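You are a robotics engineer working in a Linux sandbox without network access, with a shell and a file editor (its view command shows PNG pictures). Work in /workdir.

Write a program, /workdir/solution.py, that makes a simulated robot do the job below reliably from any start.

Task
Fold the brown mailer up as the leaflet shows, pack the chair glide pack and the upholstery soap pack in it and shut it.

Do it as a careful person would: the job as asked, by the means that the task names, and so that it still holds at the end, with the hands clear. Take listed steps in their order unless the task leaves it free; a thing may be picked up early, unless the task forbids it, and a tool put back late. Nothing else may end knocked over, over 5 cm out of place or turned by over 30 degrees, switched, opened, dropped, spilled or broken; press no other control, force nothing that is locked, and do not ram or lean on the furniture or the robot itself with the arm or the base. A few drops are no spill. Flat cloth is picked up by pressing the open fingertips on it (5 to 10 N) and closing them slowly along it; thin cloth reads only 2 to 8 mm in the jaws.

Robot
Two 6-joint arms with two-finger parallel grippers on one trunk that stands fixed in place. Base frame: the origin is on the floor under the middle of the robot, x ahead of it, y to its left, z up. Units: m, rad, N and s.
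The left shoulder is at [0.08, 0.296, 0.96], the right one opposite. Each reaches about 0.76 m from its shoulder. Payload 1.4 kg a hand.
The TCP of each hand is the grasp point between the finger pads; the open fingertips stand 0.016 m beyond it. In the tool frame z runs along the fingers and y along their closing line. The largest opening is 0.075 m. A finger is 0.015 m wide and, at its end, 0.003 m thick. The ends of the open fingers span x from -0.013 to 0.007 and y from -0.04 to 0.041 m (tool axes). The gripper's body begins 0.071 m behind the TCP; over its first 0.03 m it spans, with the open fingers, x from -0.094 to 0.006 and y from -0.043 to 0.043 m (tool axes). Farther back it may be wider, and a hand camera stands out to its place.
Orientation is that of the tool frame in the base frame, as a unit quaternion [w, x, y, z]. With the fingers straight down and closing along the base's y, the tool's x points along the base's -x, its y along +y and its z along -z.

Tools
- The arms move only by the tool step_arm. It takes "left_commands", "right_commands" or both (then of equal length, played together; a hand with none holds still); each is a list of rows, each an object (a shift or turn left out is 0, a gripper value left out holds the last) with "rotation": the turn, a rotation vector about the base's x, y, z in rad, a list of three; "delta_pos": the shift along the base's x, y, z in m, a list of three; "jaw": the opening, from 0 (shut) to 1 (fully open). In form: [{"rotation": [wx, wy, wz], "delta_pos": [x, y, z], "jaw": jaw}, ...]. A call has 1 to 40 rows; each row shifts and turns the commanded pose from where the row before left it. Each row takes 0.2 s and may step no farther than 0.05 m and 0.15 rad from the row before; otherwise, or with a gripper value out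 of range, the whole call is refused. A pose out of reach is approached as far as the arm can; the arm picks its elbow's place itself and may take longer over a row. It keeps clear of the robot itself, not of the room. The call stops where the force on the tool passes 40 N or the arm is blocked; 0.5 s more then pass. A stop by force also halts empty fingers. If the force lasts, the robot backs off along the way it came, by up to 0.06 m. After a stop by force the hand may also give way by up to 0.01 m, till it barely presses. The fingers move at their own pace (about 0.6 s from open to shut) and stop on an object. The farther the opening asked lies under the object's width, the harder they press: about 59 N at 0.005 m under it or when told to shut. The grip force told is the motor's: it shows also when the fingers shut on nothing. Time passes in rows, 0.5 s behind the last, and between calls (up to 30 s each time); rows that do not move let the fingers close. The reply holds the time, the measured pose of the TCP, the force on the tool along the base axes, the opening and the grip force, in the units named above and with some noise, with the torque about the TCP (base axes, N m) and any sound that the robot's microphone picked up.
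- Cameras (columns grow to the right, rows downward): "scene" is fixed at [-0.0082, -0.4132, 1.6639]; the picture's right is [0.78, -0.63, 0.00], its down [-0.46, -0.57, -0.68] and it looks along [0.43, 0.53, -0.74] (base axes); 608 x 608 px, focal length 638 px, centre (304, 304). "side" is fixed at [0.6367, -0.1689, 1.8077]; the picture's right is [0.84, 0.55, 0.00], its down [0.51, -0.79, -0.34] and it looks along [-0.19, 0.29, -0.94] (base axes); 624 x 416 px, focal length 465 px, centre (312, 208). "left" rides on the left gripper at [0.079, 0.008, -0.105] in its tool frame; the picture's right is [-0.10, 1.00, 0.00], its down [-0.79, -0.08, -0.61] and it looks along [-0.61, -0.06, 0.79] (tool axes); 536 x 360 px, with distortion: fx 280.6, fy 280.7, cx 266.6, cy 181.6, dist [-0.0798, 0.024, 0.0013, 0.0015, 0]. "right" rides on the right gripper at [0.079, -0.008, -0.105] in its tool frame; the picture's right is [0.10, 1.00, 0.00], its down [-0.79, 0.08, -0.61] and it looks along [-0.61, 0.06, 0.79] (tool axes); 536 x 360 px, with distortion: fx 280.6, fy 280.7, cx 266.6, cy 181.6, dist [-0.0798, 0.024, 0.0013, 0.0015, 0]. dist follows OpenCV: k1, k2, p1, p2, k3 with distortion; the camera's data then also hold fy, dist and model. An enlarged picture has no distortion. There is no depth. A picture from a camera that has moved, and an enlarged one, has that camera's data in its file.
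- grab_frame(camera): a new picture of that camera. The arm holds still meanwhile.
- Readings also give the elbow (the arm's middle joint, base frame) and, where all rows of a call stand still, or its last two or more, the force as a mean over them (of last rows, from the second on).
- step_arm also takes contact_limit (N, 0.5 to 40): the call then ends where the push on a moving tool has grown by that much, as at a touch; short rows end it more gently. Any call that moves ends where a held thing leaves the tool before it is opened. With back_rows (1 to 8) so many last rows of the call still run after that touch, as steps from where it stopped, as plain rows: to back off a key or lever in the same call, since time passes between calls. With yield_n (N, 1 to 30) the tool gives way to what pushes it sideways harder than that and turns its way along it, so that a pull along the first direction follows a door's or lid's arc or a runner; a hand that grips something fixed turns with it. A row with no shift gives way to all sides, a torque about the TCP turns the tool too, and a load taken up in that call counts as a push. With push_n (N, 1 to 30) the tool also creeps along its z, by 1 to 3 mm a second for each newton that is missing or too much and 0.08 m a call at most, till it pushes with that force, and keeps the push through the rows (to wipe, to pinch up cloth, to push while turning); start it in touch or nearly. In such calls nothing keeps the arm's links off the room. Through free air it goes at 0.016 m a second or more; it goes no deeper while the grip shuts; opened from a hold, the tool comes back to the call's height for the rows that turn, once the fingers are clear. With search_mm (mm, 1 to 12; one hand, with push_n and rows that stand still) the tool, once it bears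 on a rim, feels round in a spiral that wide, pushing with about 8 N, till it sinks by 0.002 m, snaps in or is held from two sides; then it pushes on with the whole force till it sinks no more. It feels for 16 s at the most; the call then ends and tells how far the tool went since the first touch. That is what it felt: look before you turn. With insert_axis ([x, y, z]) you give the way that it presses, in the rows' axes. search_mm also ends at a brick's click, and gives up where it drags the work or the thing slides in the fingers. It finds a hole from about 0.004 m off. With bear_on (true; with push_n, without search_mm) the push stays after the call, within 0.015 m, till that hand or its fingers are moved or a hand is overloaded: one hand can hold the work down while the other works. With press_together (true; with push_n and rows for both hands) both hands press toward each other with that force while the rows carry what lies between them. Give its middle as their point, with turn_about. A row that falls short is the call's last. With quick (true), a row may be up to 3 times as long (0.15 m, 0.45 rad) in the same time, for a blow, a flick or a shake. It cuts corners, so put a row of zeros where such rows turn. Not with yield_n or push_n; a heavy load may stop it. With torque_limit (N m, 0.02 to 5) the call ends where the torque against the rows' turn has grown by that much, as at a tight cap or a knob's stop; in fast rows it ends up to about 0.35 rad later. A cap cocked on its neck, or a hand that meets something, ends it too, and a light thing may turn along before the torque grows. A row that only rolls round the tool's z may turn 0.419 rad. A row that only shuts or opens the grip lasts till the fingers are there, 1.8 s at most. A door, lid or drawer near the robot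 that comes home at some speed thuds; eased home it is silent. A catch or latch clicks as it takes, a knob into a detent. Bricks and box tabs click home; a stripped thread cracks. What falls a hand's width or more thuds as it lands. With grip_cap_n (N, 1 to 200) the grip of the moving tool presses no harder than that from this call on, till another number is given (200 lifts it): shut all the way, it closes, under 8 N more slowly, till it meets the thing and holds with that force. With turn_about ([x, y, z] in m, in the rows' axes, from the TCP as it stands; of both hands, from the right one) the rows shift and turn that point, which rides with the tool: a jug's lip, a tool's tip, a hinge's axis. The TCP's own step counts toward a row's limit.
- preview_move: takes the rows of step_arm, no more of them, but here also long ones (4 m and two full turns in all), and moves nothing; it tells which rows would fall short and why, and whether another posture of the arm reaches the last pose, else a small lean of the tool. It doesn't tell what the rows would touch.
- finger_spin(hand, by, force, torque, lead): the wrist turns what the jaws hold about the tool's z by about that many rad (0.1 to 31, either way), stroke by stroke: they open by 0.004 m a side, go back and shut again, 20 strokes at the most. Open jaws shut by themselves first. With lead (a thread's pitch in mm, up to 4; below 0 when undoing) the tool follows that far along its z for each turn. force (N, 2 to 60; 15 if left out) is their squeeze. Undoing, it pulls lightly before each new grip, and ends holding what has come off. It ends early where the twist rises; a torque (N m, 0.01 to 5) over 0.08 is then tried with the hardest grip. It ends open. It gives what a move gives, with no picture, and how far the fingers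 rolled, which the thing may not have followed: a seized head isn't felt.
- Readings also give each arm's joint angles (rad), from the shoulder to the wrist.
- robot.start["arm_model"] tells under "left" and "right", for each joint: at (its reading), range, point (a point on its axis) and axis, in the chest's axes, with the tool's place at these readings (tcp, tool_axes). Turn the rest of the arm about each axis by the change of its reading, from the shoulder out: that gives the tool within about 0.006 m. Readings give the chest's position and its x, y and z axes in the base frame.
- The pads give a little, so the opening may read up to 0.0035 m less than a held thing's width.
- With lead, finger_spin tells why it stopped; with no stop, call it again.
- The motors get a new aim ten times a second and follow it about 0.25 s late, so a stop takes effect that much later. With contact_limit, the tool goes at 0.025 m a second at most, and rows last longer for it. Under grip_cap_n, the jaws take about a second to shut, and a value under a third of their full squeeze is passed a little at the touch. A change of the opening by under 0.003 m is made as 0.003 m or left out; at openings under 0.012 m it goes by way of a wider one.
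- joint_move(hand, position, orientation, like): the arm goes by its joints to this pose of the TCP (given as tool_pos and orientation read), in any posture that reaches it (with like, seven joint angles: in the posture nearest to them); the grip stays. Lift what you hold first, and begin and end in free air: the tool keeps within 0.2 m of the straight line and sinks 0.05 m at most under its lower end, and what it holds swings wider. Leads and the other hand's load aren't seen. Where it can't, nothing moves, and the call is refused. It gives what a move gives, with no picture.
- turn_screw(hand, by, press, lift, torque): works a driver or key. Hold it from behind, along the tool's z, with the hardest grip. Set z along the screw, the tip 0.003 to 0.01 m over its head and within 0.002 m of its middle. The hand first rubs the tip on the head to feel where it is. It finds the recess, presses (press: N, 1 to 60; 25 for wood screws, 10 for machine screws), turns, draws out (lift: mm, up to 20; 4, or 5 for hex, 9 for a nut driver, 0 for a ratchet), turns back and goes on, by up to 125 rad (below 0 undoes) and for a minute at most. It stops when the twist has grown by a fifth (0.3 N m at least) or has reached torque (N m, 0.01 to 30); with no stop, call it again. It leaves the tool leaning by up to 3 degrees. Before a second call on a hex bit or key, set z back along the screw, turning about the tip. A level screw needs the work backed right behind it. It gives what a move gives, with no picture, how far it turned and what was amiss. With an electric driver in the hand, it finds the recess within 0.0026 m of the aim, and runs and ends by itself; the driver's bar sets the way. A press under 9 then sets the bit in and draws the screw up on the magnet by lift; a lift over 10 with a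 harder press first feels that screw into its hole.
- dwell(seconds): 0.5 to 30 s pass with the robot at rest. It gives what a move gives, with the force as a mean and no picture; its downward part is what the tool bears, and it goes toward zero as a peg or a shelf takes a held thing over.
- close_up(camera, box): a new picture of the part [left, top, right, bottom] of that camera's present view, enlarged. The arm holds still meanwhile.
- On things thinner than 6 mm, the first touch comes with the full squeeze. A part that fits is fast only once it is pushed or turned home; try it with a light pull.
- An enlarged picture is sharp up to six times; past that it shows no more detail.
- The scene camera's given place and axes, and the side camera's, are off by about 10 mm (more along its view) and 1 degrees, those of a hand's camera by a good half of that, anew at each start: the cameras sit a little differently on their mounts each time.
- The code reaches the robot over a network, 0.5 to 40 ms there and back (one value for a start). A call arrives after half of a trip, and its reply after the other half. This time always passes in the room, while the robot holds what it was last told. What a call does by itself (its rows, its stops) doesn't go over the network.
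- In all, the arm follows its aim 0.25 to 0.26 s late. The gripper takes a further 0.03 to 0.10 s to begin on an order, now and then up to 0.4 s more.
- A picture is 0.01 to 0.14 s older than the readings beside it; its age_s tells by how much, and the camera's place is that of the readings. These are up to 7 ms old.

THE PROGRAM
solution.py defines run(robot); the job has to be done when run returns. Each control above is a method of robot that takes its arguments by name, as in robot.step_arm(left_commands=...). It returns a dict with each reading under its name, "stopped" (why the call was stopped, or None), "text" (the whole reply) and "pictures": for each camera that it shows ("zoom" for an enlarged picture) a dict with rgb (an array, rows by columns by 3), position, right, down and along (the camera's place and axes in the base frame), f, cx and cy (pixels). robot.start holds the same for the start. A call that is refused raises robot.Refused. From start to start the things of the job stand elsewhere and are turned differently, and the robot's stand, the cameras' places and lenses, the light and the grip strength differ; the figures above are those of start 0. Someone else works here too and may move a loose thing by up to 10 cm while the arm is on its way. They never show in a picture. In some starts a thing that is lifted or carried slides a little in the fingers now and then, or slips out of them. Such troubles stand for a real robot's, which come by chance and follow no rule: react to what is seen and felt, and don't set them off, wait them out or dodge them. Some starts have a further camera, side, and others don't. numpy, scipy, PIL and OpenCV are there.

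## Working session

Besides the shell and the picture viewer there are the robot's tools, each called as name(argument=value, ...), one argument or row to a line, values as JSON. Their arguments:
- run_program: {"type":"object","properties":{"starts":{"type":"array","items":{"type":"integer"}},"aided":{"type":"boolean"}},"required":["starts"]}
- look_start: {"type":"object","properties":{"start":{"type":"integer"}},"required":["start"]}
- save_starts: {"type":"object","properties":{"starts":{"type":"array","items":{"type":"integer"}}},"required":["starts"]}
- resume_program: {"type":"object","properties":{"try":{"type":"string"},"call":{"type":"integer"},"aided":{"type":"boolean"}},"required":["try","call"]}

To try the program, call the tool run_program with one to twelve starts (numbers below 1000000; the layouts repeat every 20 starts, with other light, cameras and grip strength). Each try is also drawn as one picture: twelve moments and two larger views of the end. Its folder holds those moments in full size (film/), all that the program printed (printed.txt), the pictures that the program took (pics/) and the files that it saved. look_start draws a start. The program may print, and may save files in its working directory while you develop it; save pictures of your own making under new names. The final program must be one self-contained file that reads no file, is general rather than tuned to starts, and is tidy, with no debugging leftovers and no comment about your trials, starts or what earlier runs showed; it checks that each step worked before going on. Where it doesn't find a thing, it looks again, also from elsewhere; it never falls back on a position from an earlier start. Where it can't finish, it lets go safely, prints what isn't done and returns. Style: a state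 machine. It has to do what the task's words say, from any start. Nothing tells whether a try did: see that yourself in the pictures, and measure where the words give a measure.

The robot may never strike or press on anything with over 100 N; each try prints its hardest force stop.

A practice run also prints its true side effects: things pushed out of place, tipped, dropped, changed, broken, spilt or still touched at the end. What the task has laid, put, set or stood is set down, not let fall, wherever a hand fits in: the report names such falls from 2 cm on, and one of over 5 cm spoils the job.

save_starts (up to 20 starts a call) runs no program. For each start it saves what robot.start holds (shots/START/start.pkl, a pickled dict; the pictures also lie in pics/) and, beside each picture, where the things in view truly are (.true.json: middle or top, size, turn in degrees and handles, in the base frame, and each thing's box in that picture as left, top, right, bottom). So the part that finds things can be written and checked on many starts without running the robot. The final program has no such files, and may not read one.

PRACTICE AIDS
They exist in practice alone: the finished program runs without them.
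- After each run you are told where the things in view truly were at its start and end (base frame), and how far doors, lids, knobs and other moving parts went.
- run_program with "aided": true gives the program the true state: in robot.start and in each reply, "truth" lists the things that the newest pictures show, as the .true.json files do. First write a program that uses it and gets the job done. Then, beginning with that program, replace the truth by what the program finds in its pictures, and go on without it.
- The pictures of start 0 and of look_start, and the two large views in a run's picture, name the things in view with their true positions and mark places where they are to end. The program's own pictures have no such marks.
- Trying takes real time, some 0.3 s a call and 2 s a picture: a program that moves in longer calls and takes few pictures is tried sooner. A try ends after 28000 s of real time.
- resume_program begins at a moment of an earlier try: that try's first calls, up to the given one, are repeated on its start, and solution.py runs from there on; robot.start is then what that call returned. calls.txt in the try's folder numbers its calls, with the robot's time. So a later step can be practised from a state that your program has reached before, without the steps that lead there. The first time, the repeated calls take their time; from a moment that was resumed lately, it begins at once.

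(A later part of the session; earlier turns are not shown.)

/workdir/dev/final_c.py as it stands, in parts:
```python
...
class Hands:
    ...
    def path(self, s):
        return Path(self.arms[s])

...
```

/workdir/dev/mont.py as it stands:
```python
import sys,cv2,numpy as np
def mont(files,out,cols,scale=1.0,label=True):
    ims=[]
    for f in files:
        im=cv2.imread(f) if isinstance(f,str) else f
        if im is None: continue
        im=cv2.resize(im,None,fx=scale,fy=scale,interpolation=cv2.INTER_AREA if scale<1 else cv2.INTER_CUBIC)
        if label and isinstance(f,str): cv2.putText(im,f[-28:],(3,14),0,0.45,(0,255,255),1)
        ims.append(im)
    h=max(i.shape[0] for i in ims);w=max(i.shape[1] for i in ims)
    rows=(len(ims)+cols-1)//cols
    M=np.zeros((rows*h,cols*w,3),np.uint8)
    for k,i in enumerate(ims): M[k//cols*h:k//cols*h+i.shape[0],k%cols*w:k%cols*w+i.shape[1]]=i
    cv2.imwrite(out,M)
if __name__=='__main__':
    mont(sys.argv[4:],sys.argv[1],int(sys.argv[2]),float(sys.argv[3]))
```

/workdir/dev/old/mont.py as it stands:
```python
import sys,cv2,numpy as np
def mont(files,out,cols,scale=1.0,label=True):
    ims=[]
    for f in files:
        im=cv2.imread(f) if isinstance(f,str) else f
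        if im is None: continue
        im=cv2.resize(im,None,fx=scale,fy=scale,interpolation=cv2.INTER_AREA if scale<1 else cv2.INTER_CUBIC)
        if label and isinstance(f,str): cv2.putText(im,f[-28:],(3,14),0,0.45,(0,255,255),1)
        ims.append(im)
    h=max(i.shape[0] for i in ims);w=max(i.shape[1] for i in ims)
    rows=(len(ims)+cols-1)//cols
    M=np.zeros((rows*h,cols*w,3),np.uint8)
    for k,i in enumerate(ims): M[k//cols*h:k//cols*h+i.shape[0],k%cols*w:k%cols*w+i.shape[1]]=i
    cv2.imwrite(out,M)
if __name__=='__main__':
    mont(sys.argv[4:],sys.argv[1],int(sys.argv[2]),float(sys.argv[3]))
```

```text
truly, parts that move: brown mailer back wall turns from 90 (shut) to 0 (open) degrees: -0 at the start, -0.5 to 139.6 on the way, 91.1 at the end; brown mailer left back ear turns from 90 (shut) to 0 (open) degrees: 0 at the start, -7.1 to 156.5 on the way, 89.5 at the end; brown mailer left outer wall turns from 90 (shut) to 0 (open) degrees: -0 at the start, -0.2 to 90.4 on the way, 89.6 at the end; brown mailer lid turns from 90 (shut) to 0 (open) degrees: 0 at the start, -14.4 to 91.3 on the way, 91.3 at the end; brown mailer right back ear turns from 90 (shut) to 0 (open) degrees: 0 at the start, -7.1 to 165.3 on the way, 90.1 at the end; brown mailer front wall turns from 90 (shut) to 0 (open) degrees: -0 at the start, -0 to 91.1 on the way, 89.3 at the end; brown mailer right outer wall turns from 90 (shut) to 0 (open) degrees: 0 at the start, 0 to 90.5 on the way, 89.6 at the end; brown mailer left wall top turns from 90 (shut) to 0 (open) degrees: 0 at the start, 0 to 157.1 on the way, 86.2 at the end
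The mailer is folded, packed and shut.

start 146: the program ran to its end; ended at 1181 s after 367 calls; force stops 0; side effects: none; picture: runs/138_start146/film.png
truly, at the start (base frame, m): brown mailer middle [0.311, 0.259, 0.741], turned -100.0 degrees; chair glide pack middle [0.517, -0.069, 0.749], turned 130.0 degrees; brown mailer inside top [0.315, 0.258, 0.743], turned -100.0 degrees; upholstery soap pack middle [0.504, -0.188, 0.749], turned 93.0 degrees; brown mailer front wall middle [0.224, 0.273, 0.741], turned to 0.0 degrees (shut 90.0, open 0.0); brown mailer back wall middle [0.398, 0.244, 0.741], turned to -0.0 degrees (shut 90.0, open 0.0); brown mailer right outer wall middle [0.29, 0.135, 0.741], turned to -0.0 degrees (shut 90.0, open 0.0); brown mailer left outer wall middle [0.331, 0.382, 0.741], turned to -0.0 degrees (shut 90.0, open 0.0); brown mailer right front ear middle [0.206, 0.16, 0.741], turned to -0.0 degrees (shut 90.0, open 0.0); brown mailer left front ear middle [0.244, 0.386, 0.741], turned to -0.0 degrees (shut 90.0, open 0.0); brown mailer right back ear middle [0.377, 0.131, 0.741], turned to 0.0 degrees (shut 90.0, open 0.0); brown mailer left back ear middle [0.415, 0.358, 0.741], turned to 0.0 degrees (shut 90.0, open 0.0); brown mailer right wall top middle [0.284, 0.101, 0.741], turned to 0.0 degrees (shut 90.0, open 0.0); brown mailer left wall top middle [0.337, 0.416, 0.741], turned to 0.0 degrees (shut 90.0, open 0.0); brown mailer lid middle [0.483, 0.23, 0.741], turned to -0.0 degrees (shut 90.0, open 0.0); brown mailer right inner wall middle [0.278, 0.067, 0.741], turned to 0.0 degrees (shut 90.0, open 0.0)
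truly, at the end (base frame, m): brown mailer middle [0.43, 0.173, 0.741], turned -88.0 degrees; chair glide pack middle [0.431, 0.213, 0.752], turned 3.0 degrees; brown mailer inside top [0.434, 0.173, 0.743], turned -88.0 degrees; upholstery soap pack middle [0.444, 0.149, 0.752], turned 2.0 degrees; brown mailer left wall top middle [0.428, 0.263, 0.805], turned to 84.4 degrees (shut 90.0, open 0.0); brown mailer right wall top middle [0.433, 0.083, 0.805], turned to 87.5 degrees (shut 90.0, open 0.0); brown mailer left outer wall middle [0.428, 0.267, 0.773], turned to 89.6 degrees (shut 90.0, open 0.0); brown mailer right outer wall middle [0.433, 0.08, 0.773], turned to 89.6 degrees (shut 90.0, open 0.0); brown mailer left front ear middle [0.396, 0.262, 0.772], turned to 89.5 degrees (shut 90.0, open 0.0); brown mailer left lid wing middle [0.429, 0.256, 0.779], turned to 89.1 degrees (shut 90.0, open 0.0); brown mailer left inner wall middle [0.428, 0.26, 0.774], turned to 94.9 degrees (shut 90.0, open 0.0); brown mailer right front ear middle [0.401, 0.082, 0.772], turned to 90.0 degrees (shut 90.0, open 0.0); brown mailer right lid wing middle [0.434, 0.091, 0.779], turned to 89.3 degrees (shut 90.0, open 0.0); brown mailer right inner wall middle [0.433, 0.087, 0.774], turned to 91.9 degrees (shut 90.0, open 0.0); brown mailer left back ear middle [0.458, 0.264, 0.771], turned to 89.5 degrees (shut 90.0, open 0.0); brown mailer right back ear middle [0.464, 0.084, 0.771], turned to 90.0 degrees (shut 90.0, open 0.0)
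truly, parts that move: brown mailer front wall turns from 90 (shut) to 0 (open) degrees: 0 at the start, 0 to 90.8 on the way, 89.3 at the end; brown mailer back wall turns from 90 (shut) to 0 (open) degrees: -0 at the start, -0.6 to 140.1 on the way, 91.1 at the end; brown mailer right outer wall turns from 90 (shut) to 0 (open) degrees: -0 at the start, -0 to 90.4 on the way, 89.6 at the end; brown mailer left outer wall turns from 90 (shut) to 0 (open) degrees: -0 at the start, -0.6 to 89.9 on the way, 89.6 at the end; brown mailer right front ear turns from 90 (shut) to 0 (open) degrees: -0 at the start, -0 to 160.5 on the way, 90 at the end; brown mailer left front ear turns from 90 (shut) to 0 (open) degrees: -0 at the start, -0 to 165.6 on the way, 89.5 at the end; brown mailer right back ear turns from 90 (shut) to 0 (open) degrees: 0 at the start, -8.2 to 161.2 on the way, 90 at the end; brown mailer left back ear turns from 90 (shut) to 0 (open) degrees: 0 at the start, -8.2 to 157.6 on the way, 89.5 at the end
The mailer is folded, packed and shut.

start 147: the program ran to its end; ended at 1119 s after 355 calls; force stops 0; side effects: none; picture: runs/138_start147/film.png
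truly, at the start (base frame, m): brown mailer middle [0.466, 0.191, 0.741], turned -80.0 degrees; chair glide pack middle [0.639, -0.245, 0.749], turned 55.0 degrees; brown mailer inside top [0.47, 0.191, 0.743], turned -80.0 degrees; upholstery soap pack middle [0.63, -0.115, 0.749], turned 68.0 degrees; brown mailer front wall middle [0.379, 0.176, 0.741], turned to 0.0 degrees (shut 90.0, open 0.0); brown mailer left front ear middle [0.361, 0.289, 0.741], turned to -0.0 degrees (shut 90.0, open 0.0); brown mailer right front ear middle [0.4, 0.063, 0.741], turned to -0.0 degrees (shut 90.0, open 0.0); brown mailer left outer wall middle [0.445, 0.314, 0.741], turned to -0.0 degrees (shut 90.0, open 0.0); brown mailer left wall top middle [0.439, 0.348, 0.741], turned to 0.0 degrees (shut 90.0, open 0.0); brown mailer right outer wall middle [0.487, 0.067, 0.741], turned to -0.0 degrees (shut 90.0, open 0.0); brown mailer back wall middle [0.553, 0.205, 0.741], turned to -0.0 degrees (shut 90.0, open 0.0); brown mailer left inner wall middle [0.433, 0.382, 0.741], turned to 0.0 degrees (shut 90.0, open 0.0); brown mailer right wall top middle [0.493, 0.033, 0.741], turned to 0.0 degrees (shut 90.0, open 0.0); brown mailer left back ear middle [0.532, 0.318, 0.741], turned to 0.0 degrees (shut 90.0, open 0.0); brown mailer right inner wall middle [0.498, -0.001, 0.741], turned to 0.0 degrees (shut 90.0, open 0.0); brown mailer right back ear middle [0.57, 0.092, 0.741], turned to 0.0 degrees (shut 90.0, open 0.0)
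truly, at the end (base frame, m): brown mailer middle [0.439, 0.072, 0.741], turned -88.0 degrees; chair glide pack middle [0.443, 0.111, 0.752], turned 6.0 degrees; brown mailer inside top [0.443, 0.072, 0.743], turned -88.0 degrees; upholstery soap pack middle [0.446, 0.048, 0.752], turned 3.0 degrees; brown mailer left wall top middle [0.436, 0.162, 0.805], turned to 84.6 degrees (shut 90.0, open 0.0); brown mailer right wall top middle [0.443, -0.018, 0.805], turned to 86.9 degrees (shut 90.0, open 0.0); brown mailer left outer wall middle [0.436, 0.165, 0.773], turned to 89.6 degrees (shut 90.0, open 0.0); brown mailer left front ear middle [0.404, 0.161, 0.772], turned to 89.5 degrees (shut 90.0, open 0.0); brown mailer left lid wing middle [0.437, 0.154, 0.779], turned to 89.1 degrees (shut 90.0, open 0.0); brown mailer left inner wall middle [0.436, 0.158, 0.774], turned to 94.7 degrees (shut 90.0, open 0.0); brown mailer right outer wall middle [0.443, -0.022, 0.773], turned to 89.6 degrees (shut 90.0, open 0.0); brown mailer right front ear middle [0.411, -0.019, 0.772], turned to 89.8 degrees (shut 90.0, open 0.0); brown mailer right lid wing middle [0.444, -0.011, 0.779], turned to 88.4 degrees (shut 90.0, open 0.0); brown mailer right inner wall middle [0.443, -0.015, 0.774], turned to 93.0 degrees (shut 90.0, open 0.0); brown mailer left back ear middle [0.467, 0.163, 0.771], turned to 89.5 degrees (shut 90.0, open 0.0); brown mailer right back ear middle [0.474, -0.017, 0.771], turned to 89.8 degrees (shut 90.0, open 0.0)
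truly, parts that move: brown mailer front wall turns from 90 (shut) to 0 (open) degrees: 0 at the start, 0 to 91 on the way, 89.4 at the end; brown mailer left front ear turns from 90 (shut) to 0 (open) degrees: -0 at the start, -0 to 172 on the way, 89.5 at the end; brown mailer right front ear turns from 90 (shut) to 0 (open) degrees: -0 at the start, -0 to 162.7 on the way, 89.8 at the end; brown mailer left outer wall turns from 90 (shut) to 0 (open) degrees: -0 at the start, -0.1 to 90 on the way, 89.6 at the end; brown mailer left wall top turns from 90 (shut) to 0 (open) degrees: 0 at the start, 0 to 156.6 on the way, 84.6 at the end; brown mailer right outer wall turns from 90 (shut) to 0 (open) degrees: -0 at the start, -0 to 90.2 on the way, 89.6 at the end; brown mailer back wall turns from 90 (shut) to 0 (open) degrees: -0 at the start, -0.7 to 139.8 on the way, 91 at the end; brown mailer left inner wall turns from 90 (shut) to 0 (open) degrees: 0 at the start, 0 to 110.2 on the way, 94.7 at the end
The mailer is folded, packed and shut.

start 148: the program ran to its end; ended at 1205 s after 370 calls; force stops 0; side effects: none; picture: runs/138_start148/film.png
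truly, at the start (base frame, m): brown mailer middle [0.298, 0.15, 0.741], turned -83.0 degrees; chair glide pack middle [0.54, -0.163, 0.749], turned 112.0 degrees; brown mailer inside top [0.302, 0.15, 0.743], turned -83.0 degrees; upholstery soap pack middle [0.444, -0.12, 0.749], turned 74.0 degrees; brown mailer back wall middle [0.385, 0.16, 0.741], turned to -0.0 degrees (shut 90.0, open 0.0); brown mailer front wall middle [0.211, 0.139, 0.741], turned to 0.0 degrees (shut 90.0, open 0.0); brown mailer right outer wall middle [0.312, 0.025, 0.741], turned to -0.0 degrees (shut 90.0, open 0.0); brown mailer left outer wall middle [0.283, 0.274, 0.741], turned to -0.0 degrees (shut 90.0, open 0.0); brown mailer right back ear middle [0.397, 0.046, 0.741], turned to 0.0 degrees (shut 90.0, open 0.0); brown mailer left back ear middle [0.37, 0.274, 0.741], turned to 0.0 degrees (shut 90.0, open 0.0); brown mailer right front ear middle [0.225, 0.025, 0.741], turned to -0.0 degrees (shut 90.0, open 0.0); brown mailer left front ear middle [0.198, 0.254, 0.741], turned to -0.0 degrees (shut 90.0, open 0.0); brown mailer right wall top middle [0.317, -0.009, 0.741], turned to 0.0 degrees (shut 90.0, open 0.0); brown mailer left wall top middle [0.279, 0.308, 0.741], turned to 0.0 degrees (shut 90.0, open 0.0); brown mailer lid middle [0.471, 0.17, 0.741], turned to -0.0 degrees (shut 90.0, open 0.0); brown mailer right inner wall middle [0.321, -0.043, 0.741], turned to 0.0 degrees (shut 90.0, open 0.0)
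truly, at the end (base frame, m): brown mailer middle [0.424, 0.07, 0.741], turned -90.0 degrees; chair glide pack middle [0.424, 0.107, 0.752], turned 0.0 degrees; brown mailer inside top [0.428, 0.07, 0.743], turned -90.0 degrees; upholstery soap pack middle [0.426, 0.043, 0.752], turned -1.0 degrees; brown mailer right wall top middle [0.424, -0.02, 0.804], turned to 94.2 degrees (shut 90.0, open 0.0); brown mailer left wall top middle [0.425, 0.16, 0.805], turned to 82.3 degrees (shut 90.0, open 0.0); brown mailer right outer wall middle [0.424, -0.024, 0.773], turned to 89.6 degrees (shut 90.0, open 0.0); brown mailer left outer wall middle [0.425, 0.163, 0.773], turned to 89.6 degrees (shut 90.0, open 0.0); brown mailer right front ear middle [0.392, -0.02, 0.772], turned to 89.9 degrees (shut 90.0, open 0.0); brown mailer left front ear middle [0.393, 0.16, 0.772], turned to 89.5 degrees (shut 90.0, open 0.0); brown mailer left lid wing middle [0.426, 0.152, 0.779], turned to 89.1 degrees (shut 90.0, open 0.0); brown mailer left inner wall middle [0.425, 0.156, 0.774], turned to 97.0 degrees (shut 90.0, open 0.0); brown mailer right inner wall middle [0.424, -0.017, 0.773], turned to 86.0 degrees (shut 90.0, open 0.0); brown mailer right lid wing middle [0.425, -0.011, 0.779], turned to 93.2 degrees (shut 90.0, open 0.0); brown mailer right back ear middle [0.454, -0.02, 0.771], turned to 90.0 degrees (shut 90.0, open 0.0); brown mailer left back ear middle [0.456, 0.16, 0.771], turned to 89.5 degrees (shut 90.0, open 0.0)
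truly, parts that move: brown mailer back wall turns from 90 (shut) to 0 (open) degrees: -0 at the start, -0.5 to 140.2 on the way, 91.1 at the end; brown mailer front wall turns from 90 (shut) to 0 (open) degrees: 0 at the start, 0 to 90.1 on the way, 89.3 at the end; brown mailer right outer wall turns from 90 (shut) to 0 (open) degrees: -0 at the start, -0 to 90.5 on the way, 89.6 at the end; brown mailer left outer wall turns from 90 (shut) to 0 (open) degrees: -0 at the start, -0.2 to 90 on the way, 89.6 at the end; brown mailer right back ear turns from 90 (shut) to 0 (open) degrees: 0 at the start, -10.4 to 164.2 on the way, 90 at the end; brown mailer left back ear turns from 90 (shut) to 0 (open) degrees: 0 at the start, -8.4 to 157.1 on the way, 89.5 at the end; brown mailer right front ear turns from 90 (shut) to 0 (open) degrees: -0 at the start, -0 to 163.4 on the way, 89.9 at the end; brown mailer left front ear turns from 90 (shut) to 0 (open) degrees: -0 at the start, -0 to 162 on the way, 89.5 at the end
The mailer is folded, packed and shut.

start 149: the program ran to its end; ended at 1238 s after 383 calls; force stops 0; side effects: none; picture: runs/138_start149/film.png
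truly, at the start (base frame, m): brown mailer middle [0.471, 0.198, 0.742], turned -90.0 degrees; chair glide pack middle [0.703, -0.254, 0.749], turned -159.0 degrees; brown mailer inside top [0.475, 0.198, 0.743], turned -90.0 degrees; upholstery soap pack middle [0.686, -0.116, 0.749], turned -6.0 degrees; brown mailer front wall middle [0.383, 0.198, 0.742], turned to 0.0 degrees (shut 90.0, open 0.0); brown mailer left front ear middle [0.385, 0.313, 0.742], turned to -0.0 degrees (shut 90.0, open 0.0); brown mailer left outer wall middle [0.471, 0.323, 0.742], turned to -0.0 degrees (shut 90.0, open 0.0); brown mailer left wall top middle [0.471, 0.357, 0.742], turned to 0.0 degrees (shut 90.0, open 0.0); brown mailer right front ear middle [0.384, 0.083, 0.742], turned to 0.0 degrees (shut 90.0, open 0.0); brown mailer left inner wall middle [0.472, 0.392, 0.741], turned to 0.0 degrees (shut 90.0, open 0.0); brown mailer right outer wall middle [0.47, 0.073, 0.742], turned to 0.0 degrees (shut 90.0, open 0.0); brown mailer back wall middle [0.559, 0.197, 0.742], turned to 0.0 degrees (shut 90.0, open 0.0); brown mailer left back ear middle [0.558, 0.312, 0.742], turned to 0.0 degrees (shut 90.0, open 0.0); brown mailer right wall top middle [0.47, 0.038, 0.742], turned to 0.0 degrees (shut 90.0, open 0.0); teal lint roller middle [0.55, 0.455, 0.832], turned -90.0 degrees; brown mailer right back ear middle [0.557, 0.082, 0.742], turned to -0.0 degrees (shut 90.0, open 0.0)
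truly, at the end (base frame, m): brown mailer middle [0.44, 0.07, 0.741], turned -89.0 degrees; chair glide pack middle [0.438, 0.11, 0.752], turned -178.0 degrees; brown mailer inside top [0.444, 0.07, 0.743], turned -89.0 degrees; upholstery soap pack middle [0.441, 0.044, 0.752], turned 2.0 degrees; brown mailer left wall top middle [0.438, 0.16, 0.805], turned to 86.4 degrees (shut 90.0, open 0.0); brown mailer right wall top middle [0.441, -0.02, 0.804], turned to 94.7 degrees (shut 90.0, open 0.0); brown mailer left outer wall middle [0.438, 0.164, 0.773], turned to 89.6 degrees (shut 90.0, open 0.0); brown mailer right outer wall middle [0.441, -0.023, 0.773], turned to 89.6 degrees (shut 90.0, open 0.0); brown mailer left front ear middle [0.407, 0.16, 0.772], turned to 89.5 degrees (shut 90.0, open 0.0); brown mailer left lid wing middle [0.44, 0.153, 0.779], turned to 89.1 degrees (shut 90.0, open 0.0); brown mailer right front ear middle [0.409, -0.02, 0.772], turned to 89.5 degrees (shut 90.0, open 0.0); brown mailer left inner wall middle [0.438, 0.157, 0.774], turned to 92.9 degrees (shut 90.0, open 0.0); brown mailer right lid wing middle [0.442, -0.012, 0.779], turned to 90.5 degrees (shut 90.0, open 0.0); brown mailer right inner wall middle [0.441, -0.017, 0.773], turned to 85.5 degrees (shut 90.0, open 0.0); brown mailer left back ear middle [0.469, 0.161, 0.771], turned to 89.5 degrees (shut 90.0, open 0.0); brown mailer right back ear middle [0.472, -0.019, 0.771], turned to 89.6 degrees (shut 90.0, open 0.0)
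truly, parts that move: brown mailer front wall turns from 90 (shut) to 0 (open) degrees: 0 at the start, 0 to 90.9 on the way, 89.3 at the end; brown mailer left front ear turns from 90 (shut) to 0 (open) degrees: -0 at the start, -0 to 161 on the way, 89.5 at the end; brown mailer left outer wall turns from 90 (shut) to 0 (open) degrees: -0 at the start, -4.7 to 89.9 on the way, 89.6 at the end; brown mailer left wall top turns from 90 (shut) to 0 (open) degrees: 0 at the start, 0 to 157.1 on the way, 86.4 at the end; brown mailer right front ear turns from 90 (shut) to 0 (open) degrees: 0 at the start, 0 to 164.2 on the way, 89.5 at the end; brown mailer left inner wall turns from 90 (shut) to 0 (open) degrees: 0 at the start, 0 to 109.9 on the way, 92.9 at the end; brown mailer right outer wall turns from 90 (shut) to 0 (open) degrees: 0 at the start, 0 to 90.5 on the way, 89.6 at the end; brown mailer back wall turns from 90 (shut) to 0 (open) degrees: 0 at the start, -2.4 to 139.6 on the way, 91.1 at the end
The mailer is folded, packed and shut.

start 150: the program ran to its end; ended at 1165 s after 364 calls; force stops 0; side effects: none; picture: runs/138_start150/film.png
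truly, at the start (base frame, m): brown mailer middle [0.357, 0.26, 0.741], turned -91.0 degrees; chair glide pack middle [0.608, -0.143, 0.749], turned 125.0 degrees; brown mailer inside top [0.361, 0.26, 0.743], turned -91.0 degrees; upholstery soap pack middle [0.599, -0.032, 0.749], turned 128.0 degrees; brown mailer front wall middle [0.269, 0.261, 0.741], turned to 0.0 degrees (shut 90.0, open 0.0); brown mailer left outer wall middle [0.358, 0.385, 0.741], turned to -0.0 degrees (shut 90.0, open 0.0); brown mailer back wall middle [0.445, 0.259, 0.741], turned to -0.0 degrees (shut 90.0, open 0.0); brown mailer left front ear middle [0.271, 0.376, 0.741], turned to -0.0 degrees (shut 90.0, open 0.0); brown mailer left wall top middle [0.358, 0.42, 0.741], turned to 0.0 degrees (shut 90.0, open 0.0); brown mailer left back ear middle [0.444, 0.374, 0.741], turned to 0.0 degrees (shut 90.0, open 0.0); brown mailer right outer wall middle [0.355, 0.135, 0.741], turned to -0.0 degrees (shut 90.0, open 0.0); brown mailer right front ear middle [0.269, 0.146, 0.741], turned to -0.0 degrees (shut 90.0, open 0.0); brown mailer left inner wall middle [0.358, 0.454, 0.741], turned to 0.0 degrees (shut 90.0, open 0.0); brown mailer right back ear middle [0.442, 0.144, 0.741], turned to 0.0 degrees (shut 90.0, open 0.0); brown mailer right wall top middle [0.355, 0.1, 0.741], turned to 0.0 degrees (shut 90.0, open 0.0); brown mailer lid middle [0.531, 0.258, 0.741], turned to -0.0 degrees (shut 90.0, open 0.0)
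truly, at the end (base frame, m): brown mailer middle [0.427, 0.221, 0.741], turned -89.0 degrees; chair glide pack middle [0.429, 0.263, 0.752], turned -178.0 degrees; brown mailer inside top [0.431, 0.221, 0.743], turned -89.0 degrees; upholstery soap pack middle [0.433, 0.197, 0.752], turned -176.0 degrees; brown mailer right wall top middle [0.429, 0.13, 0.804], turned to 94.1 degrees (shut 90.0, open 0.0); brown mailer left wall top middle [0.425, 0.311, 0.805], turned to 85.6 degrees (shut 90.0, open 0.0); brown mailer right outer wall middle [0.429, 0.127, 0.773], turned to 89.6 degrees (shut 90.0, open 0.0); brown mailer left outer wall middle [0.424, 0.314, 0.773], turned to 89.6 degrees (shut 90.0, open 0.0); brown mailer right front ear middle [0.397, 0.13, 0.772], turned to 90.0 degrees (shut 90.0, open 0.0); brown mailer left front ear middle [0.393, 0.31, 0.772], turned to 89.5 degrees (shut 90.0, open 0.0); brown mailer right lid wing middle [0.429, 0.139, 0.779], turned to 90.3 degrees (shut 90.0, open 0.0); brown mailer right inner wall middle [0.429, 0.134, 0.773], turned to 86.1 degrees (shut 90.0, open 0.0); brown mailer left lid wing middle [0.426, 0.303, 0.779], turned to 90.1 degrees (shut 90.0, open 0.0); brown mailer left inner wall middle [0.425, 0.307, 0.774], turned to 93.8 degrees (shut 90.0, open 0.0); brown mailer right back ear middle [0.459, 0.131, 0.771], turned to 90.0 degrees (shut 90.0, open 0.0); brown mailer left back ear middle [0.455, 0.311, 0.771], turned to 89.5 degrees (shut 90.0, open 0.0)
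truly, parts that move: brown mailer front wall turns from 90 (shut) to 0 (open) degrees: 0 at the start, 0 to 91.2 on the way, 89.3 at the end; brown mailer left outer wall turns from 90 (shut) to 0 (open) degrees: -0 at the start, -0.8 to 90 on the way, 89.6 at the end; brown mailer back wall turns from 90 (shut) to 0 (open) degrees: -0 at the start, -0.7 to 140.7 on the way, 91.1 at the end; brown mailer left front ear turns from 90 (shut) to 0 (open) degrees: -0 at the start, -0 to 165.6 on the way, 89.5 at the end; brown mailer left wall top turns from 90 (shut) to 0 (open) degrees: 0 at the start, 0 to 157.1 on the way, 85.6 at the end; brown mailer left back ear turns from 90 (shut) to 0 (open) degrees: 0 at the start, -9.4 to 156.6 on the way, 89.5 at the end; brown mailer right outer wall turns from 90 (shut) to 0 (open) degrees: -0 at the start, -0 to 90.5 on the way, 89.6 at the end; brown mailer right front ear turns from 90 (shut) to 0 (open) degrees: -0 at the start, -0 to 162.4 on the way, 90 at the end
The mailer is folded, packed and shut.

start 157: the program ran to its end; ended at 1140 s after 358 calls; force stops 0; side effects: none; picture: runs/138_start157/film.png
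truly, at the start (base frame, m): brown mailer middle [0.331, 0.293, 0.741], turned -73.0 degrees; chair glide pack middle [0.559, -0.031, 0.749], turned -140.0 degrees; brown mailer inside top [0.334, 0.294, 0.743], turned -73.0 degrees; upholstery soap pack middle [0.54, -0.196, 0.749], turned -91.0 degrees; brown mailer front wall middle [0.247, 0.267, 0.741], turned to 0.0 degrees (shut 90.0, open 0.0); brown mailer right outer wall middle [0.368, 0.174, 0.741], turned to -0.0 degrees (shut 90.0, open 0.0); brown mailer right front ear middle [0.282, 0.157, 0.741], turned to -0.0 degrees (shut 90.0, open 0.0); brown mailer right wall top middle [0.378, 0.14, 0.741], turned to 0.0 degrees (shut 90.0, open 0.0); brown mailer back wall middle [0.415, 0.319, 0.741], turned to -0.0 degrees (shut 90.0, open 0.0); brown mailer right back ear middle [0.448, 0.209, 0.741], turned to 0.0 degrees (shut 90.0, open 0.0); brown mailer right inner wall middle [0.389, 0.108, 0.741], turned to 0.0 degrees (shut 90.0, open 0.0); brown mailer left front ear middle [0.214, 0.377, 0.741], turned to -0.0 degrees (shut 90.0, open 0.0); brown mailer left outer wall middle [0.293, 0.412, 0.741], turned to -0.0 degrees (shut 90.0, open 0.0); brown mailer left back ear middle [0.379, 0.428, 0.741], turned to 0.0 degrees (shut 90.0, open 0.0); brown mailer left wall top middle [0.283, 0.445, 0.741], turned to 0.0 degrees (shut 90.0, open 0.0); brown mailer lid middle [0.497, 0.345, 0.741], turned to -0.0 degrees (shut 90.0, open 0.0)
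truly, at the end (base frame, m): brown mailer middle [0.422, 0.222, 0.741], turned -90.0 degrees; chair glide pack middle [0.426, 0.263, 0.752], turned 178.0 degrees; upholstery soap pack middle [0.426, 0.198, 0.752], turned -180.0 degrees; brown mailer right wall top middle [0.421, 0.132, 0.804], turned to 91.6 degrees (shut 90.0, open 0.0); brown mailer left wall top middle [0.423, 0.312, 0.805], turned to 84.5 degrees (shut 90.0, open 0.0); brown mailer right outer wall middle [0.421, 0.129, 0.773], turned to 89.6 degrees (shut 90.0, open 0.0); brown mailer left outer wall middle [0.423, 0.316, 0.773], turned to 89.6 degrees (shut 90.0, open 0.0); brown mailer left front ear middle [0.391, 0.313, 0.772], turned to 89.5 degrees (shut 90.0, open 0.0); brown mailer right front ear middle [0.39, 0.133, 0.772], turned to 90.0 degrees (shut 90.0, open 0.0); brown mailer left lid wing middle [0.424, 0.305, 0.779], turned to 89.1 degrees (shut 90.0, open 0.0); brown mailer right inner wall middle [0.421, 0.135, 0.773], turned to 88.5 degrees (shut 90.0, open 0.0); brown mailer left inner wall middle [0.423, 0.309, 0.774], turned to 94.8 degrees (shut 90.0, open 0.0); brown mailer right lid wing middle [0.422, 0.142, 0.779], turned to 93.1 degrees (shut 90.0, open 0.0); brown mailer left back ear middle [0.453, 0.312, 0.771], turned to 89.5 degrees (shut 90.0, open 0.0); white tray middle [0.335, -0.085, 0.752], turned -90.0 degrees; teal lint roller middle [0.45, 0.605, 0.832], turned -90.0 degrees
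truly, parts that move: brown mailer front wall turns from 90 (shut) to 0 (open) degrees: 0 at the start, 0 to 91 on the way, 89.3 at the end; brown mailer right outer wall turns from 90 (shut) to 0 (open) degrees: -0 at the start, -0 to 90.5 on the way, 89.6 at the end; brown mailer right front ear turns from 90 (shut) to 0 (open) degrees: -0 at the start, -0 to 163.3 on the way, 90 at the end; brown mailer right wall top turns from 90 (shut) to 0 (open) degrees: 0 at the start, 0 to 157.1 on the way, 91.6 at the end; brown mailer back wall turns from 90 (shut) to 0 (open) degrees: -0 at the start, -0.8 to 139.8 on the way, 91.1 at the end; brown mailer right back ear turns from 90 (shut) to 0 (open) degrees: 0 at the start, -7.5 to 166.5 on the way, 90 at the end; brown mailer right inner wall turns from 90 (shut) to 0 (open) degrees: 0 at the start, 0 to 104.5 on the way, 88.5 at the end; brown mailer left front ear turns from 90 (shut) to 0 (open) degrees: -0 at the start, -0 to 168 on the way, 89.5 at the end
The mailer is folded, packed and shut.

start 158: the program ran to its end; ended at 1192 s after 380 calls; force stops 0; side effects: none; picture: runs/138_start158/film.png
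truly, at the start (base frame, m): brown mailer middle [0.347, 0.141, 0.741], turned -60.0 degrees; chair glide pack middle [0.639, -0.157, 0.749], turned -97.0 degrees; brown mailer inside top [0.35, 0.143, 0.743], turned -60.0 degrees; upholstery soap pack middle [0.511, -0.151, 0.749], turned 91.0 degrees; brown mailer front wall middle [0.271, 0.097, 0.741], turned to 0.0 degrees (shut 90.0, open 0.0); brown mailer left front ear middle [0.214, 0.197, 0.741], turned to -0.0 degrees (shut 90.0, open 0.0); brown mailer left outer wall middle [0.284, 0.249, 0.741], turned to -0.0 degrees (shut 90.0, open 0.0); brown mailer right front ear middle [0.329, -0.002, 0.741], turned to -0.0 degrees (shut 90.0, open 0.0); brown mailer back wall middle [0.423, 0.185, 0.741], turned to -0.0 degrees (shut 90.0, open 0.0); brown mailer right outer wall middle [0.409, 0.032, 0.741], turned to -0.0 degrees (shut 90.0, open 0.0); white tray middle [0.335, -0.235, 0.752], turned -90.0 degrees; brown mailer left wall top middle [0.266, 0.279, 0.741], turned to 0.0 degrees (shut 90.0, open 0.0); brown mailer left back ear middle [0.364, 0.284, 0.741], turned to 0.0 degrees (shut 90.0, open 0.0); brown mailer right wall top middle [0.427, 0.002, 0.741], turned to 0.0 degrees (shut 90.0, open 0.0); brown mailer right back ear middle [0.479, 0.085, 0.741], turned to 0.0 degrees (shut 90.0, open 0.0); brown mailer left inner wall middle [0.249, 0.309, 0.741], turned to 0.0 degrees (shut 90.0, open 0.0)
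truly, at the end (base frame, m): brown mailer middle [0.424, 0.074, 0.741], turned -87.0 degrees; chair glide pack middle [0.422, 0.113, 0.752], turned 5.0 degrees; upholstery soap pack middle [0.429, 0.048, 0.752], turned 4.0 degrees; brown mailer right wall top middle [0.429, -0.016, 0.804], turned to 94.5 degrees (shut 90.0, open 0.0); brown mailer left wall top middle [0.42, 0.164, 0.805], turned to 86.0 degrees (shut 90.0, open 0.0); brown mailer right outer wall middle [0.429, -0.019, 0.773], turned to 89.6 degrees (shut 90.0, open 0.0); brown mailer left outer wall middle [0.42, 0.168, 0.773], turned to 89.6 degrees (shut 90.0, open 0.0); brown mailer left front ear middle [0.388, 0.163, 0.772], turned to 89.5 degrees (shut 90.0, open 0.0); brown mailer right lid wing middle [0.429, -0.008, 0.779], turned to 88.0 degrees (shut 90.0, open 0.0); brown mailer right inner wall middle [0.429, -0.012, 0.773], turned to 85.8 degrees (shut 90.0, open 0.0); brown mailer left lid wing middle [0.422, 0.157, 0.779], turned to 89.1 degrees (shut 90.0, open 0.0); brown mailer left inner wall middle [0.42, 0.161, 0.774], turned to 93.3 degrees (shut 90.0, open 0.0); brown mailer right back ear middle [0.46, -0.014, 0.771], turned to 90.0 degrees (shut 90.0, open 0.0); brown mailer left back ear middle [0.451, 0.166, 0.771], turned to 89.5 degrees (shut 90.0, open 0.0); white tray middle [0.335, -0.235, 0.752], turned -90.0 degrees; teal lint roller middle [0.45, 0.455, 0.832], turned -90.0 degrees
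truly, parts that move: brown mailer front wall turns from 90 (shut) to 0 (open) degrees: 0 at the start, 0 to 90.9 on the way, 89.3 at the end; brown mailer left front ear turns from 90 (shut) to 0 (open) degrees: -0 at the start, -0 to 157.8 on the way, 89.5 at the end; brown mailer left outer wall turns from 90 (shut) to 0 (open) degrees: -0 at the start, -0.1 to 90 on the way, 89.6 at the end; brown mailer right front ear turns from 90 (shut) to 0 (open) degrees: -0 at the start, -0 to 158.6 on the way, 89.8 at the end; brown mailer back wall turns from 90 (shut) to 0 (open) degrees: -0 at the start, -0.7 to 140 on the way, 91.1 at the end; brown mailer right outer wall turns from 90 (shut) to 0 (open) degrees: -0 at the start, -0 to 90.4 on the way, 89.6 at the end; brown mailer left wall top turns from 90 (shut) to 0 (open) degrees: 0 at the start, 0 to 157.4 on the way, 86 at the end; brown mailer left back ear turns from 90 (shut) to 0 (open) degrees: 0 at the start, -8 to 155.9 on the way, 89.5 at the end
The mailer is folded, packed and shut.

start 155: the program ran to its end; ended at 1149 s after 357 calls; force stops 0; side effects: none; picture: runs/138_start155/film.png
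truly, at the start (base frame, m): brown mailer middle [0.37, 0.292, 0.742], turned -54.0 degrees; chair glide pack middle [0.593, -0.093, 0.749], turned 78.0 degrees; brown mailer inside top [0.373, 0.295, 0.743], turned -54.0 degrees; upholstery soap pack middle [0.514, -0.017, 0.749], turned -94.0 degrees; brown mailer left outer wall middle [0.296, 0.394, 0.742], turned to -0.0 degrees (shut 90.0, open 0.0); brown mailer front wall middle [0.298, 0.241, 0.742], turned to 0.0 degrees (shut 90.0, open 0.0); brown mailer back wall middle [0.441, 0.344, 0.742], turned to 0.0 degrees (shut 90.0, open 0.0); brown mailer left front ear middle [0.232, 0.335, 0.742], turned to -0.0 degrees (shut 90.0, open 0.0); brown mailer left back ear middle [0.372, 0.436, 0.742], turned to 0.0 degrees (shut 90.0, open 0.0); brown mailer left wall top middle [0.276, 0.422, 0.742], turned to 0.0 degrees (shut 90.0, open 0.0); brown mailer left inner wall middle [0.256, 0.45, 0.742], turned to 0.0 degrees (shut 90.0, open 0.0); brown mailer right outer wall middle [0.443, 0.191, 0.742], turned to 0.0 degrees (shut 90.0, open 0.0); brown mailer right front ear middle [0.367, 0.148, 0.742], turned to 0.0 degrees (shut 90.0, open 0.0); brown mailer right back ear middle [0.507, 0.25, 0.742], turned to -0.0 degrees (shut 90.0, open 0.0); brown mailer lid middle [0.511, 0.394, 0.742], turned to -0.0 degrees (shut 90.0, open 0.0); brown mailer left lid wing middle [0.45, 0.48, 0.742], turned to 0.0 degrees (shut 90.0, open 0.0)
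truly, at the end (base frame, m): brown mailer middle [0.435, 0.167, 0.741], turned -90.0 degrees; chair glide pack middle [0.436, 0.204, 0.752], turned 1.0 degrees; brown mailer inside top [0.439, 0.167, 0.743], turned -90.0 degrees; upholstery soap pack middle [0.44, 0.142, 0.752], turned -179.0 degrees; brown mailer right wall top middle [0.436, 0.076, 0.805], turned to 87.6 degrees (shut 90.0, open 0.0); brown mailer left wall top middle [0.435, 0.257, 0.805], turned to 85.8 degrees (shut 90.0, open 0.0); brown mailer right outer wall middle [0.436, 0.073, 0.773], turned to 89.6 degrees (shut 90.0, open 0.0); brown mailer left outer wall middle [0.435, 0.26, 0.773], turned to 89.6 degrees (shut 90.0, open 0.0); brown mailer left front ear middle [0.403, 0.257, 0.772], turned to 89.5 degrees (shut 90.0, open 0.0); brown mailer right front ear middle [0.404, 0.076, 0.772], turned to 89.6 degrees (shut 90.0, open 0.0); brown mailer left lid wing middle [0.436, 0.249, 0.779], turned to 89.7 degrees (shut 90.0, open 0.0); brown mailer left inner wall middle [0.435, 0.253, 0.774], turned to 93.6 degrees (shut 90.0, open 0.0); brown mailer right inner wall middle [0.436, 0.08, 0.774], turned to 91.7 degrees (shut 90.0, open 0.0); brown mailer right lid wing middle [0.437, 0.086, 0.779], turned to 93.4 degrees (shut 90.0, open 0.0); brown mailer right back ear middle [0.467, 0.077, 0.771], turned to 89.6 degrees (shut 90.0, open 0.0); brown mailer left back ear middle [0.466, 0.257, 0.771], turned to 89.5 degrees (shut 90.0, open 0.0)
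truly, parts that move: brown mailer left outer wall turns from 90 (shut) to 0 (open) degrees: -0 at the start, -0.3 to 89.9 on the way, 89.6 at the end; brown mailer front wall turns from 90 (shut) to 0 (open) degrees: 0 at the start, 0 to 91.1 on the way, 89.3 at the end; brown mailer back wall turns from 90 (shut) to 0 (open) degrees: 0 at the start, -0.5 to 140.2 on the way, 91.1 at the end; brown mailer left front ear turns from 90 (shut) to 0 (open) degrees: -0 at the start, -0 to 169 on the way, 89.5 at the end; brown mailer left back ear turns from 90 (shut) to 0 (open) degrees: 0 at the start, -8.3 to 153.3 on the way, 89.5 at the end; brown mailer left wall top turns from 90 (shut) to 0 (open) degrees: 0 at the start, 0 to 157.5 on the way, 85.8 at the end; brown mailer left inner wall turns from 90 (shut) to 0 (open) degrees: 0 at the start, 0 to 109.6 on the way, 93.6 at the end; brown mailer right outer wall turns from 90 (shut) to 0 (open) degrees: 0 at the start, -0.2 to 90.5 on the way, 89.6 at the end
The mailer is folded, packed and shut.

start 152: the program ran to its end; ended at 1250 s after 395 calls; force stops 0; side effects: none; picture: runs/138_start152/film.png
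truly, at the start (base frame, m): brown mailer middle [0.314, 0.168, 0.741], turned -96.0 degrees; chair glide pack middle [0.506, -0.251, 0.749], turned -11.0 degrees; brown mailer inside top [0.318, 0.168, 0.743], turned -96.0 degrees; upholstery soap pack middle [0.527, -0.11, 0.749], turned 33.0 degrees; brown mailer left outer wall middle [0.328, 0.292, 0.741], turned to -0.0 degrees (shut 90.0, open 0.0); brown mailer back wall middle [0.402, 0.158, 0.741], turned to -0.0 degrees (shut 90.0, open 0.0); brown mailer left back ear middle [0.413, 0.273, 0.741], turned to 0.0 degrees (shut 90.0, open 0.0); brown mailer left wall top middle [0.332, 0.327, 0.741], turned to 0.0 degrees (shut 90.0, open 0.0); brown mailer front wall middle [0.227, 0.178, 0.741], turned to 0.0 degrees (shut 90.0, open 0.0); brown mailer left front ear middle [0.241, 0.292, 0.741], turned to -0.0 degrees (shut 90.0, open 0.0); brown mailer left inner wall middle [0.336, 0.361, 0.741], turned to 0.0 degrees (shut 90.0, open 0.0); brown mailer lid middle [0.487, 0.149, 0.741], turned to -0.0 degrees (shut 90.0, open 0.0); brown mailer left lid wing middle [0.499, 0.253, 0.741], turned to 0.0 degrees (shut 90.0, open 0.0); brown mailer right outer wall middle [0.3, 0.044, 0.741], turned to -0.0 degrees (shut 90.0, open 0.0); brown mailer right back ear middle [0.387, 0.044, 0.741], turned to 0.0 degrees (shut 90.0, open 0.0); brown mailer right front ear middle [0.215, 0.064, 0.741], turned to -0.0 degrees (shut 90.0, open 0.0)
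truly, at the end (base frame, m): brown mailer middle [0.431, 0.12, 0.741], turned -90.0 degrees; chair glide pack middle [0.427, 0.157, 0.752], turned 1.0 degrees; brown mailer inside top [0.435, 0.12, 0.743], turned -90.0 degrees; upholstery soap pack middle [0.433, 0.096, 0.752], turned 1.0 degrees; brown mailer right wall top middle [0.431, 0.03, 0.804], turned to 94.7 degrees (shut 90.0, open 0.0); brown mailer left wall top middle [0.431, 0.21, 0.805], turned to 84.6 degrees (shut 90.0, open 0.0); brown mailer right outer wall middle [0.431, 0.027, 0.773], turned to 89.6 degrees (shut 90.0, open 0.0); brown mailer left outer wall middle [0.431, 0.214, 0.773], turned to 89.6 degrees (shut 90.0, open 0.0); brown mailer right front ear middle [0.4, 0.03, 0.772], turned to 89.6 degrees (shut 90.0, open 0.0); brown mailer left front ear middle [0.399, 0.21, 0.772], turned to 89.5 degrees (shut 90.0, open 0.0); brown mailer right lid wing middle [0.432, 0.039, 0.779], turned to 91.2 degrees (shut 90.0, open 0.0); brown mailer right inner wall middle [0.431, 0.033, 0.773], turned to 85.5 degrees (shut 90.0, open 0.0); brown mailer left lid wing middle [0.432, 0.203, 0.779], turned to 89.1 degrees (shut 90.0, open 0.0); brown mailer left inner wall middle [0.431, 0.207, 0.774], turned to 94.7 degrees (shut 90.0, open 0.0); brown mailer right back ear middle [0.462, 0.03, 0.771], turned to 89.6 degrees (shut 90.0, open 0.0); brown mailer left back ear middle [0.461, 0.21, 0.771], turned to 89.5 degrees (shut 90.0, open 0.0)
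truly, parts that move: brown mailer left outer wall turns from 90 (shut) to 0 (open) degrees: -0 at the start, -0.2 to 89.9 on the way, 89.6 at the end; brown mailer back wall turns from 90 (shut) to 0 (open) degrees: -0 at the start, -0.5 to 139.7 on the way, 91.1 at the end; brown mailer left back ear turns from 90 (shut) to 0 (open) degrees: 0 at the start, -7.3 to 159 on the way, 89.5 at the end; brown mailer left wall top turns from 90 (shut) to 0 (open) degrees: 0 at the start, 0 to 156.9 on the way, 84.6 at the end; brown mailer front wall turns from 90 (shut) to 0 (open) degrees: 0 at the start, 0 to 90.8 on the way, 89.4 at the end; brown mailer left front ear turns from 90 (shut) to 0 (open) degrees: -0 at the start, -0 to 165.6 on the way, 89.5 at the end; brown mailer left inner wall turns from 90 (shut) to 0 (open) degrees: 0 at the start, 0 to 108.7 on the way, 94.7 at the end; brown mailer lid turns from 90 (shut) to 0 (open) degrees: -0 at the start, -12.1 to 91.4 on the way, 91.4 at the end
pack the upholstery soap pack: a motion was stopped: stopped in row 5 (right hand): the held thing left the tool; the commanded pose is now the measured one
The mailer is folded, packed and shut.
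```

```bash
cd /workdir; python3 - <<'E'
import glob,sys
sys.path.insert(0,'dev')
from mont import mont
fs=[]
for n in (143,144,145,146,147,148,149,150,157,158,155,152):
    fs.append(sorted(glob.glob(f'runs/138_start{n}/pics/*_left.png'))[-1])
mont(fs,'v/ends.png',3,0.9)
p=sorted(glob.glob('runs/138_start152/pics/*_right.png'));print([x[-13:-10] for x in p])
E
sed -n 255,325p runs/138_start152/calls.txt | awk '{printf "%s %s %s | ", $1,$2,$4} END{print ""}'
```

```text
['000', '014', '017', '020', '030', '056', '058', '061', '063', '066', '068', '071', '073', '078', '091', '101', '114', '121', '133', '143', '168', '181', '188', '196', '204', '210', '228', '233', '241', '249', '256', '264', '279', '287', '289', '291', '300', '304', '306', '309', '319', '322', '324', '326', '328', '331', '333', '342', '346', '351', '359', '367', '372', '377', '386', '393', '398', '438', '445']
255 838.1 step_arm | 256 840.9 step_arm | 257 841.0 grab_frame | 258 844.2 step_arm | 259 850.0 step_arm | 260 850.0 grab_frame | 261 850.1 grab_frame | 262 853.6 step_arm | 263 853.7 grab_frame | 264 857.0 step_arm | 265 857.0 grab_frame | 266 860.4 step_arm | 267 863.6 step_arm | 268 866.4 step_arm | 269 867.5 step_arm | 270 869.5 step_arm | 271 870.7 step_arm | 272 873.7 step_arm | 273 877.5 step_arm | 274 877.5 grab_frame | 275 877.6 grab_frame | 276 885.5 step_arm | 277 885.5 grab_frame | 278 885.6 grab_frame | 279 894.8 step_arm | 280 894.9 grab_frame | 281 898.4 step_arm | 282 898.4 grab_frame | 283 902.0 step_arm | 284 902.0 grab_frame | 285 905.1 step_arm | 286 905.1 grab_frame | 287 907.5 step_arm | 288 907.5 grab_frame | 289 911.5 step_arm | 290 914.7 step_arm | 291 916.2 step_arm | 292 920.3 step_arm | 293 922.5 step_arm | 294 924.8 step_arm | 295 926.6 step_arm | 296 929.6 step_arm |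 297 929.6 grab_frame | 298 932.7 step_arm | 299 938.6 step_arm | 300 938.6 grab_frame | 301 938.7 grab_frame | 302 943.1 step_arm | 303 947.3 step_arm | 304 949.6 step_arm | 305 949.7 grab_frame | 306 949.8 grab_frame | 307 955.7 step_arm | 308 963.0 step_arm | 309 978.6 dwell | 310 981.0 step_arm | 311 984.5 step_arm | 312 984.6 grab_frame | 313 984.7 grab_frame | 314 993.0 step_arm | 315 998.9 step_arm | 316 1014.4 dwell | 317 1016.8 step_arm | 318 1020.4 step_arm | 319 1020.4 grab_frame | 320 1020.5 grab_frame | 321 1025.3 step_arm | 322 1027.9 step_arm | 323 1031.5 step_arm | 324 1031.6 grab_frame | 325 1031.7 grab_frame | 
```

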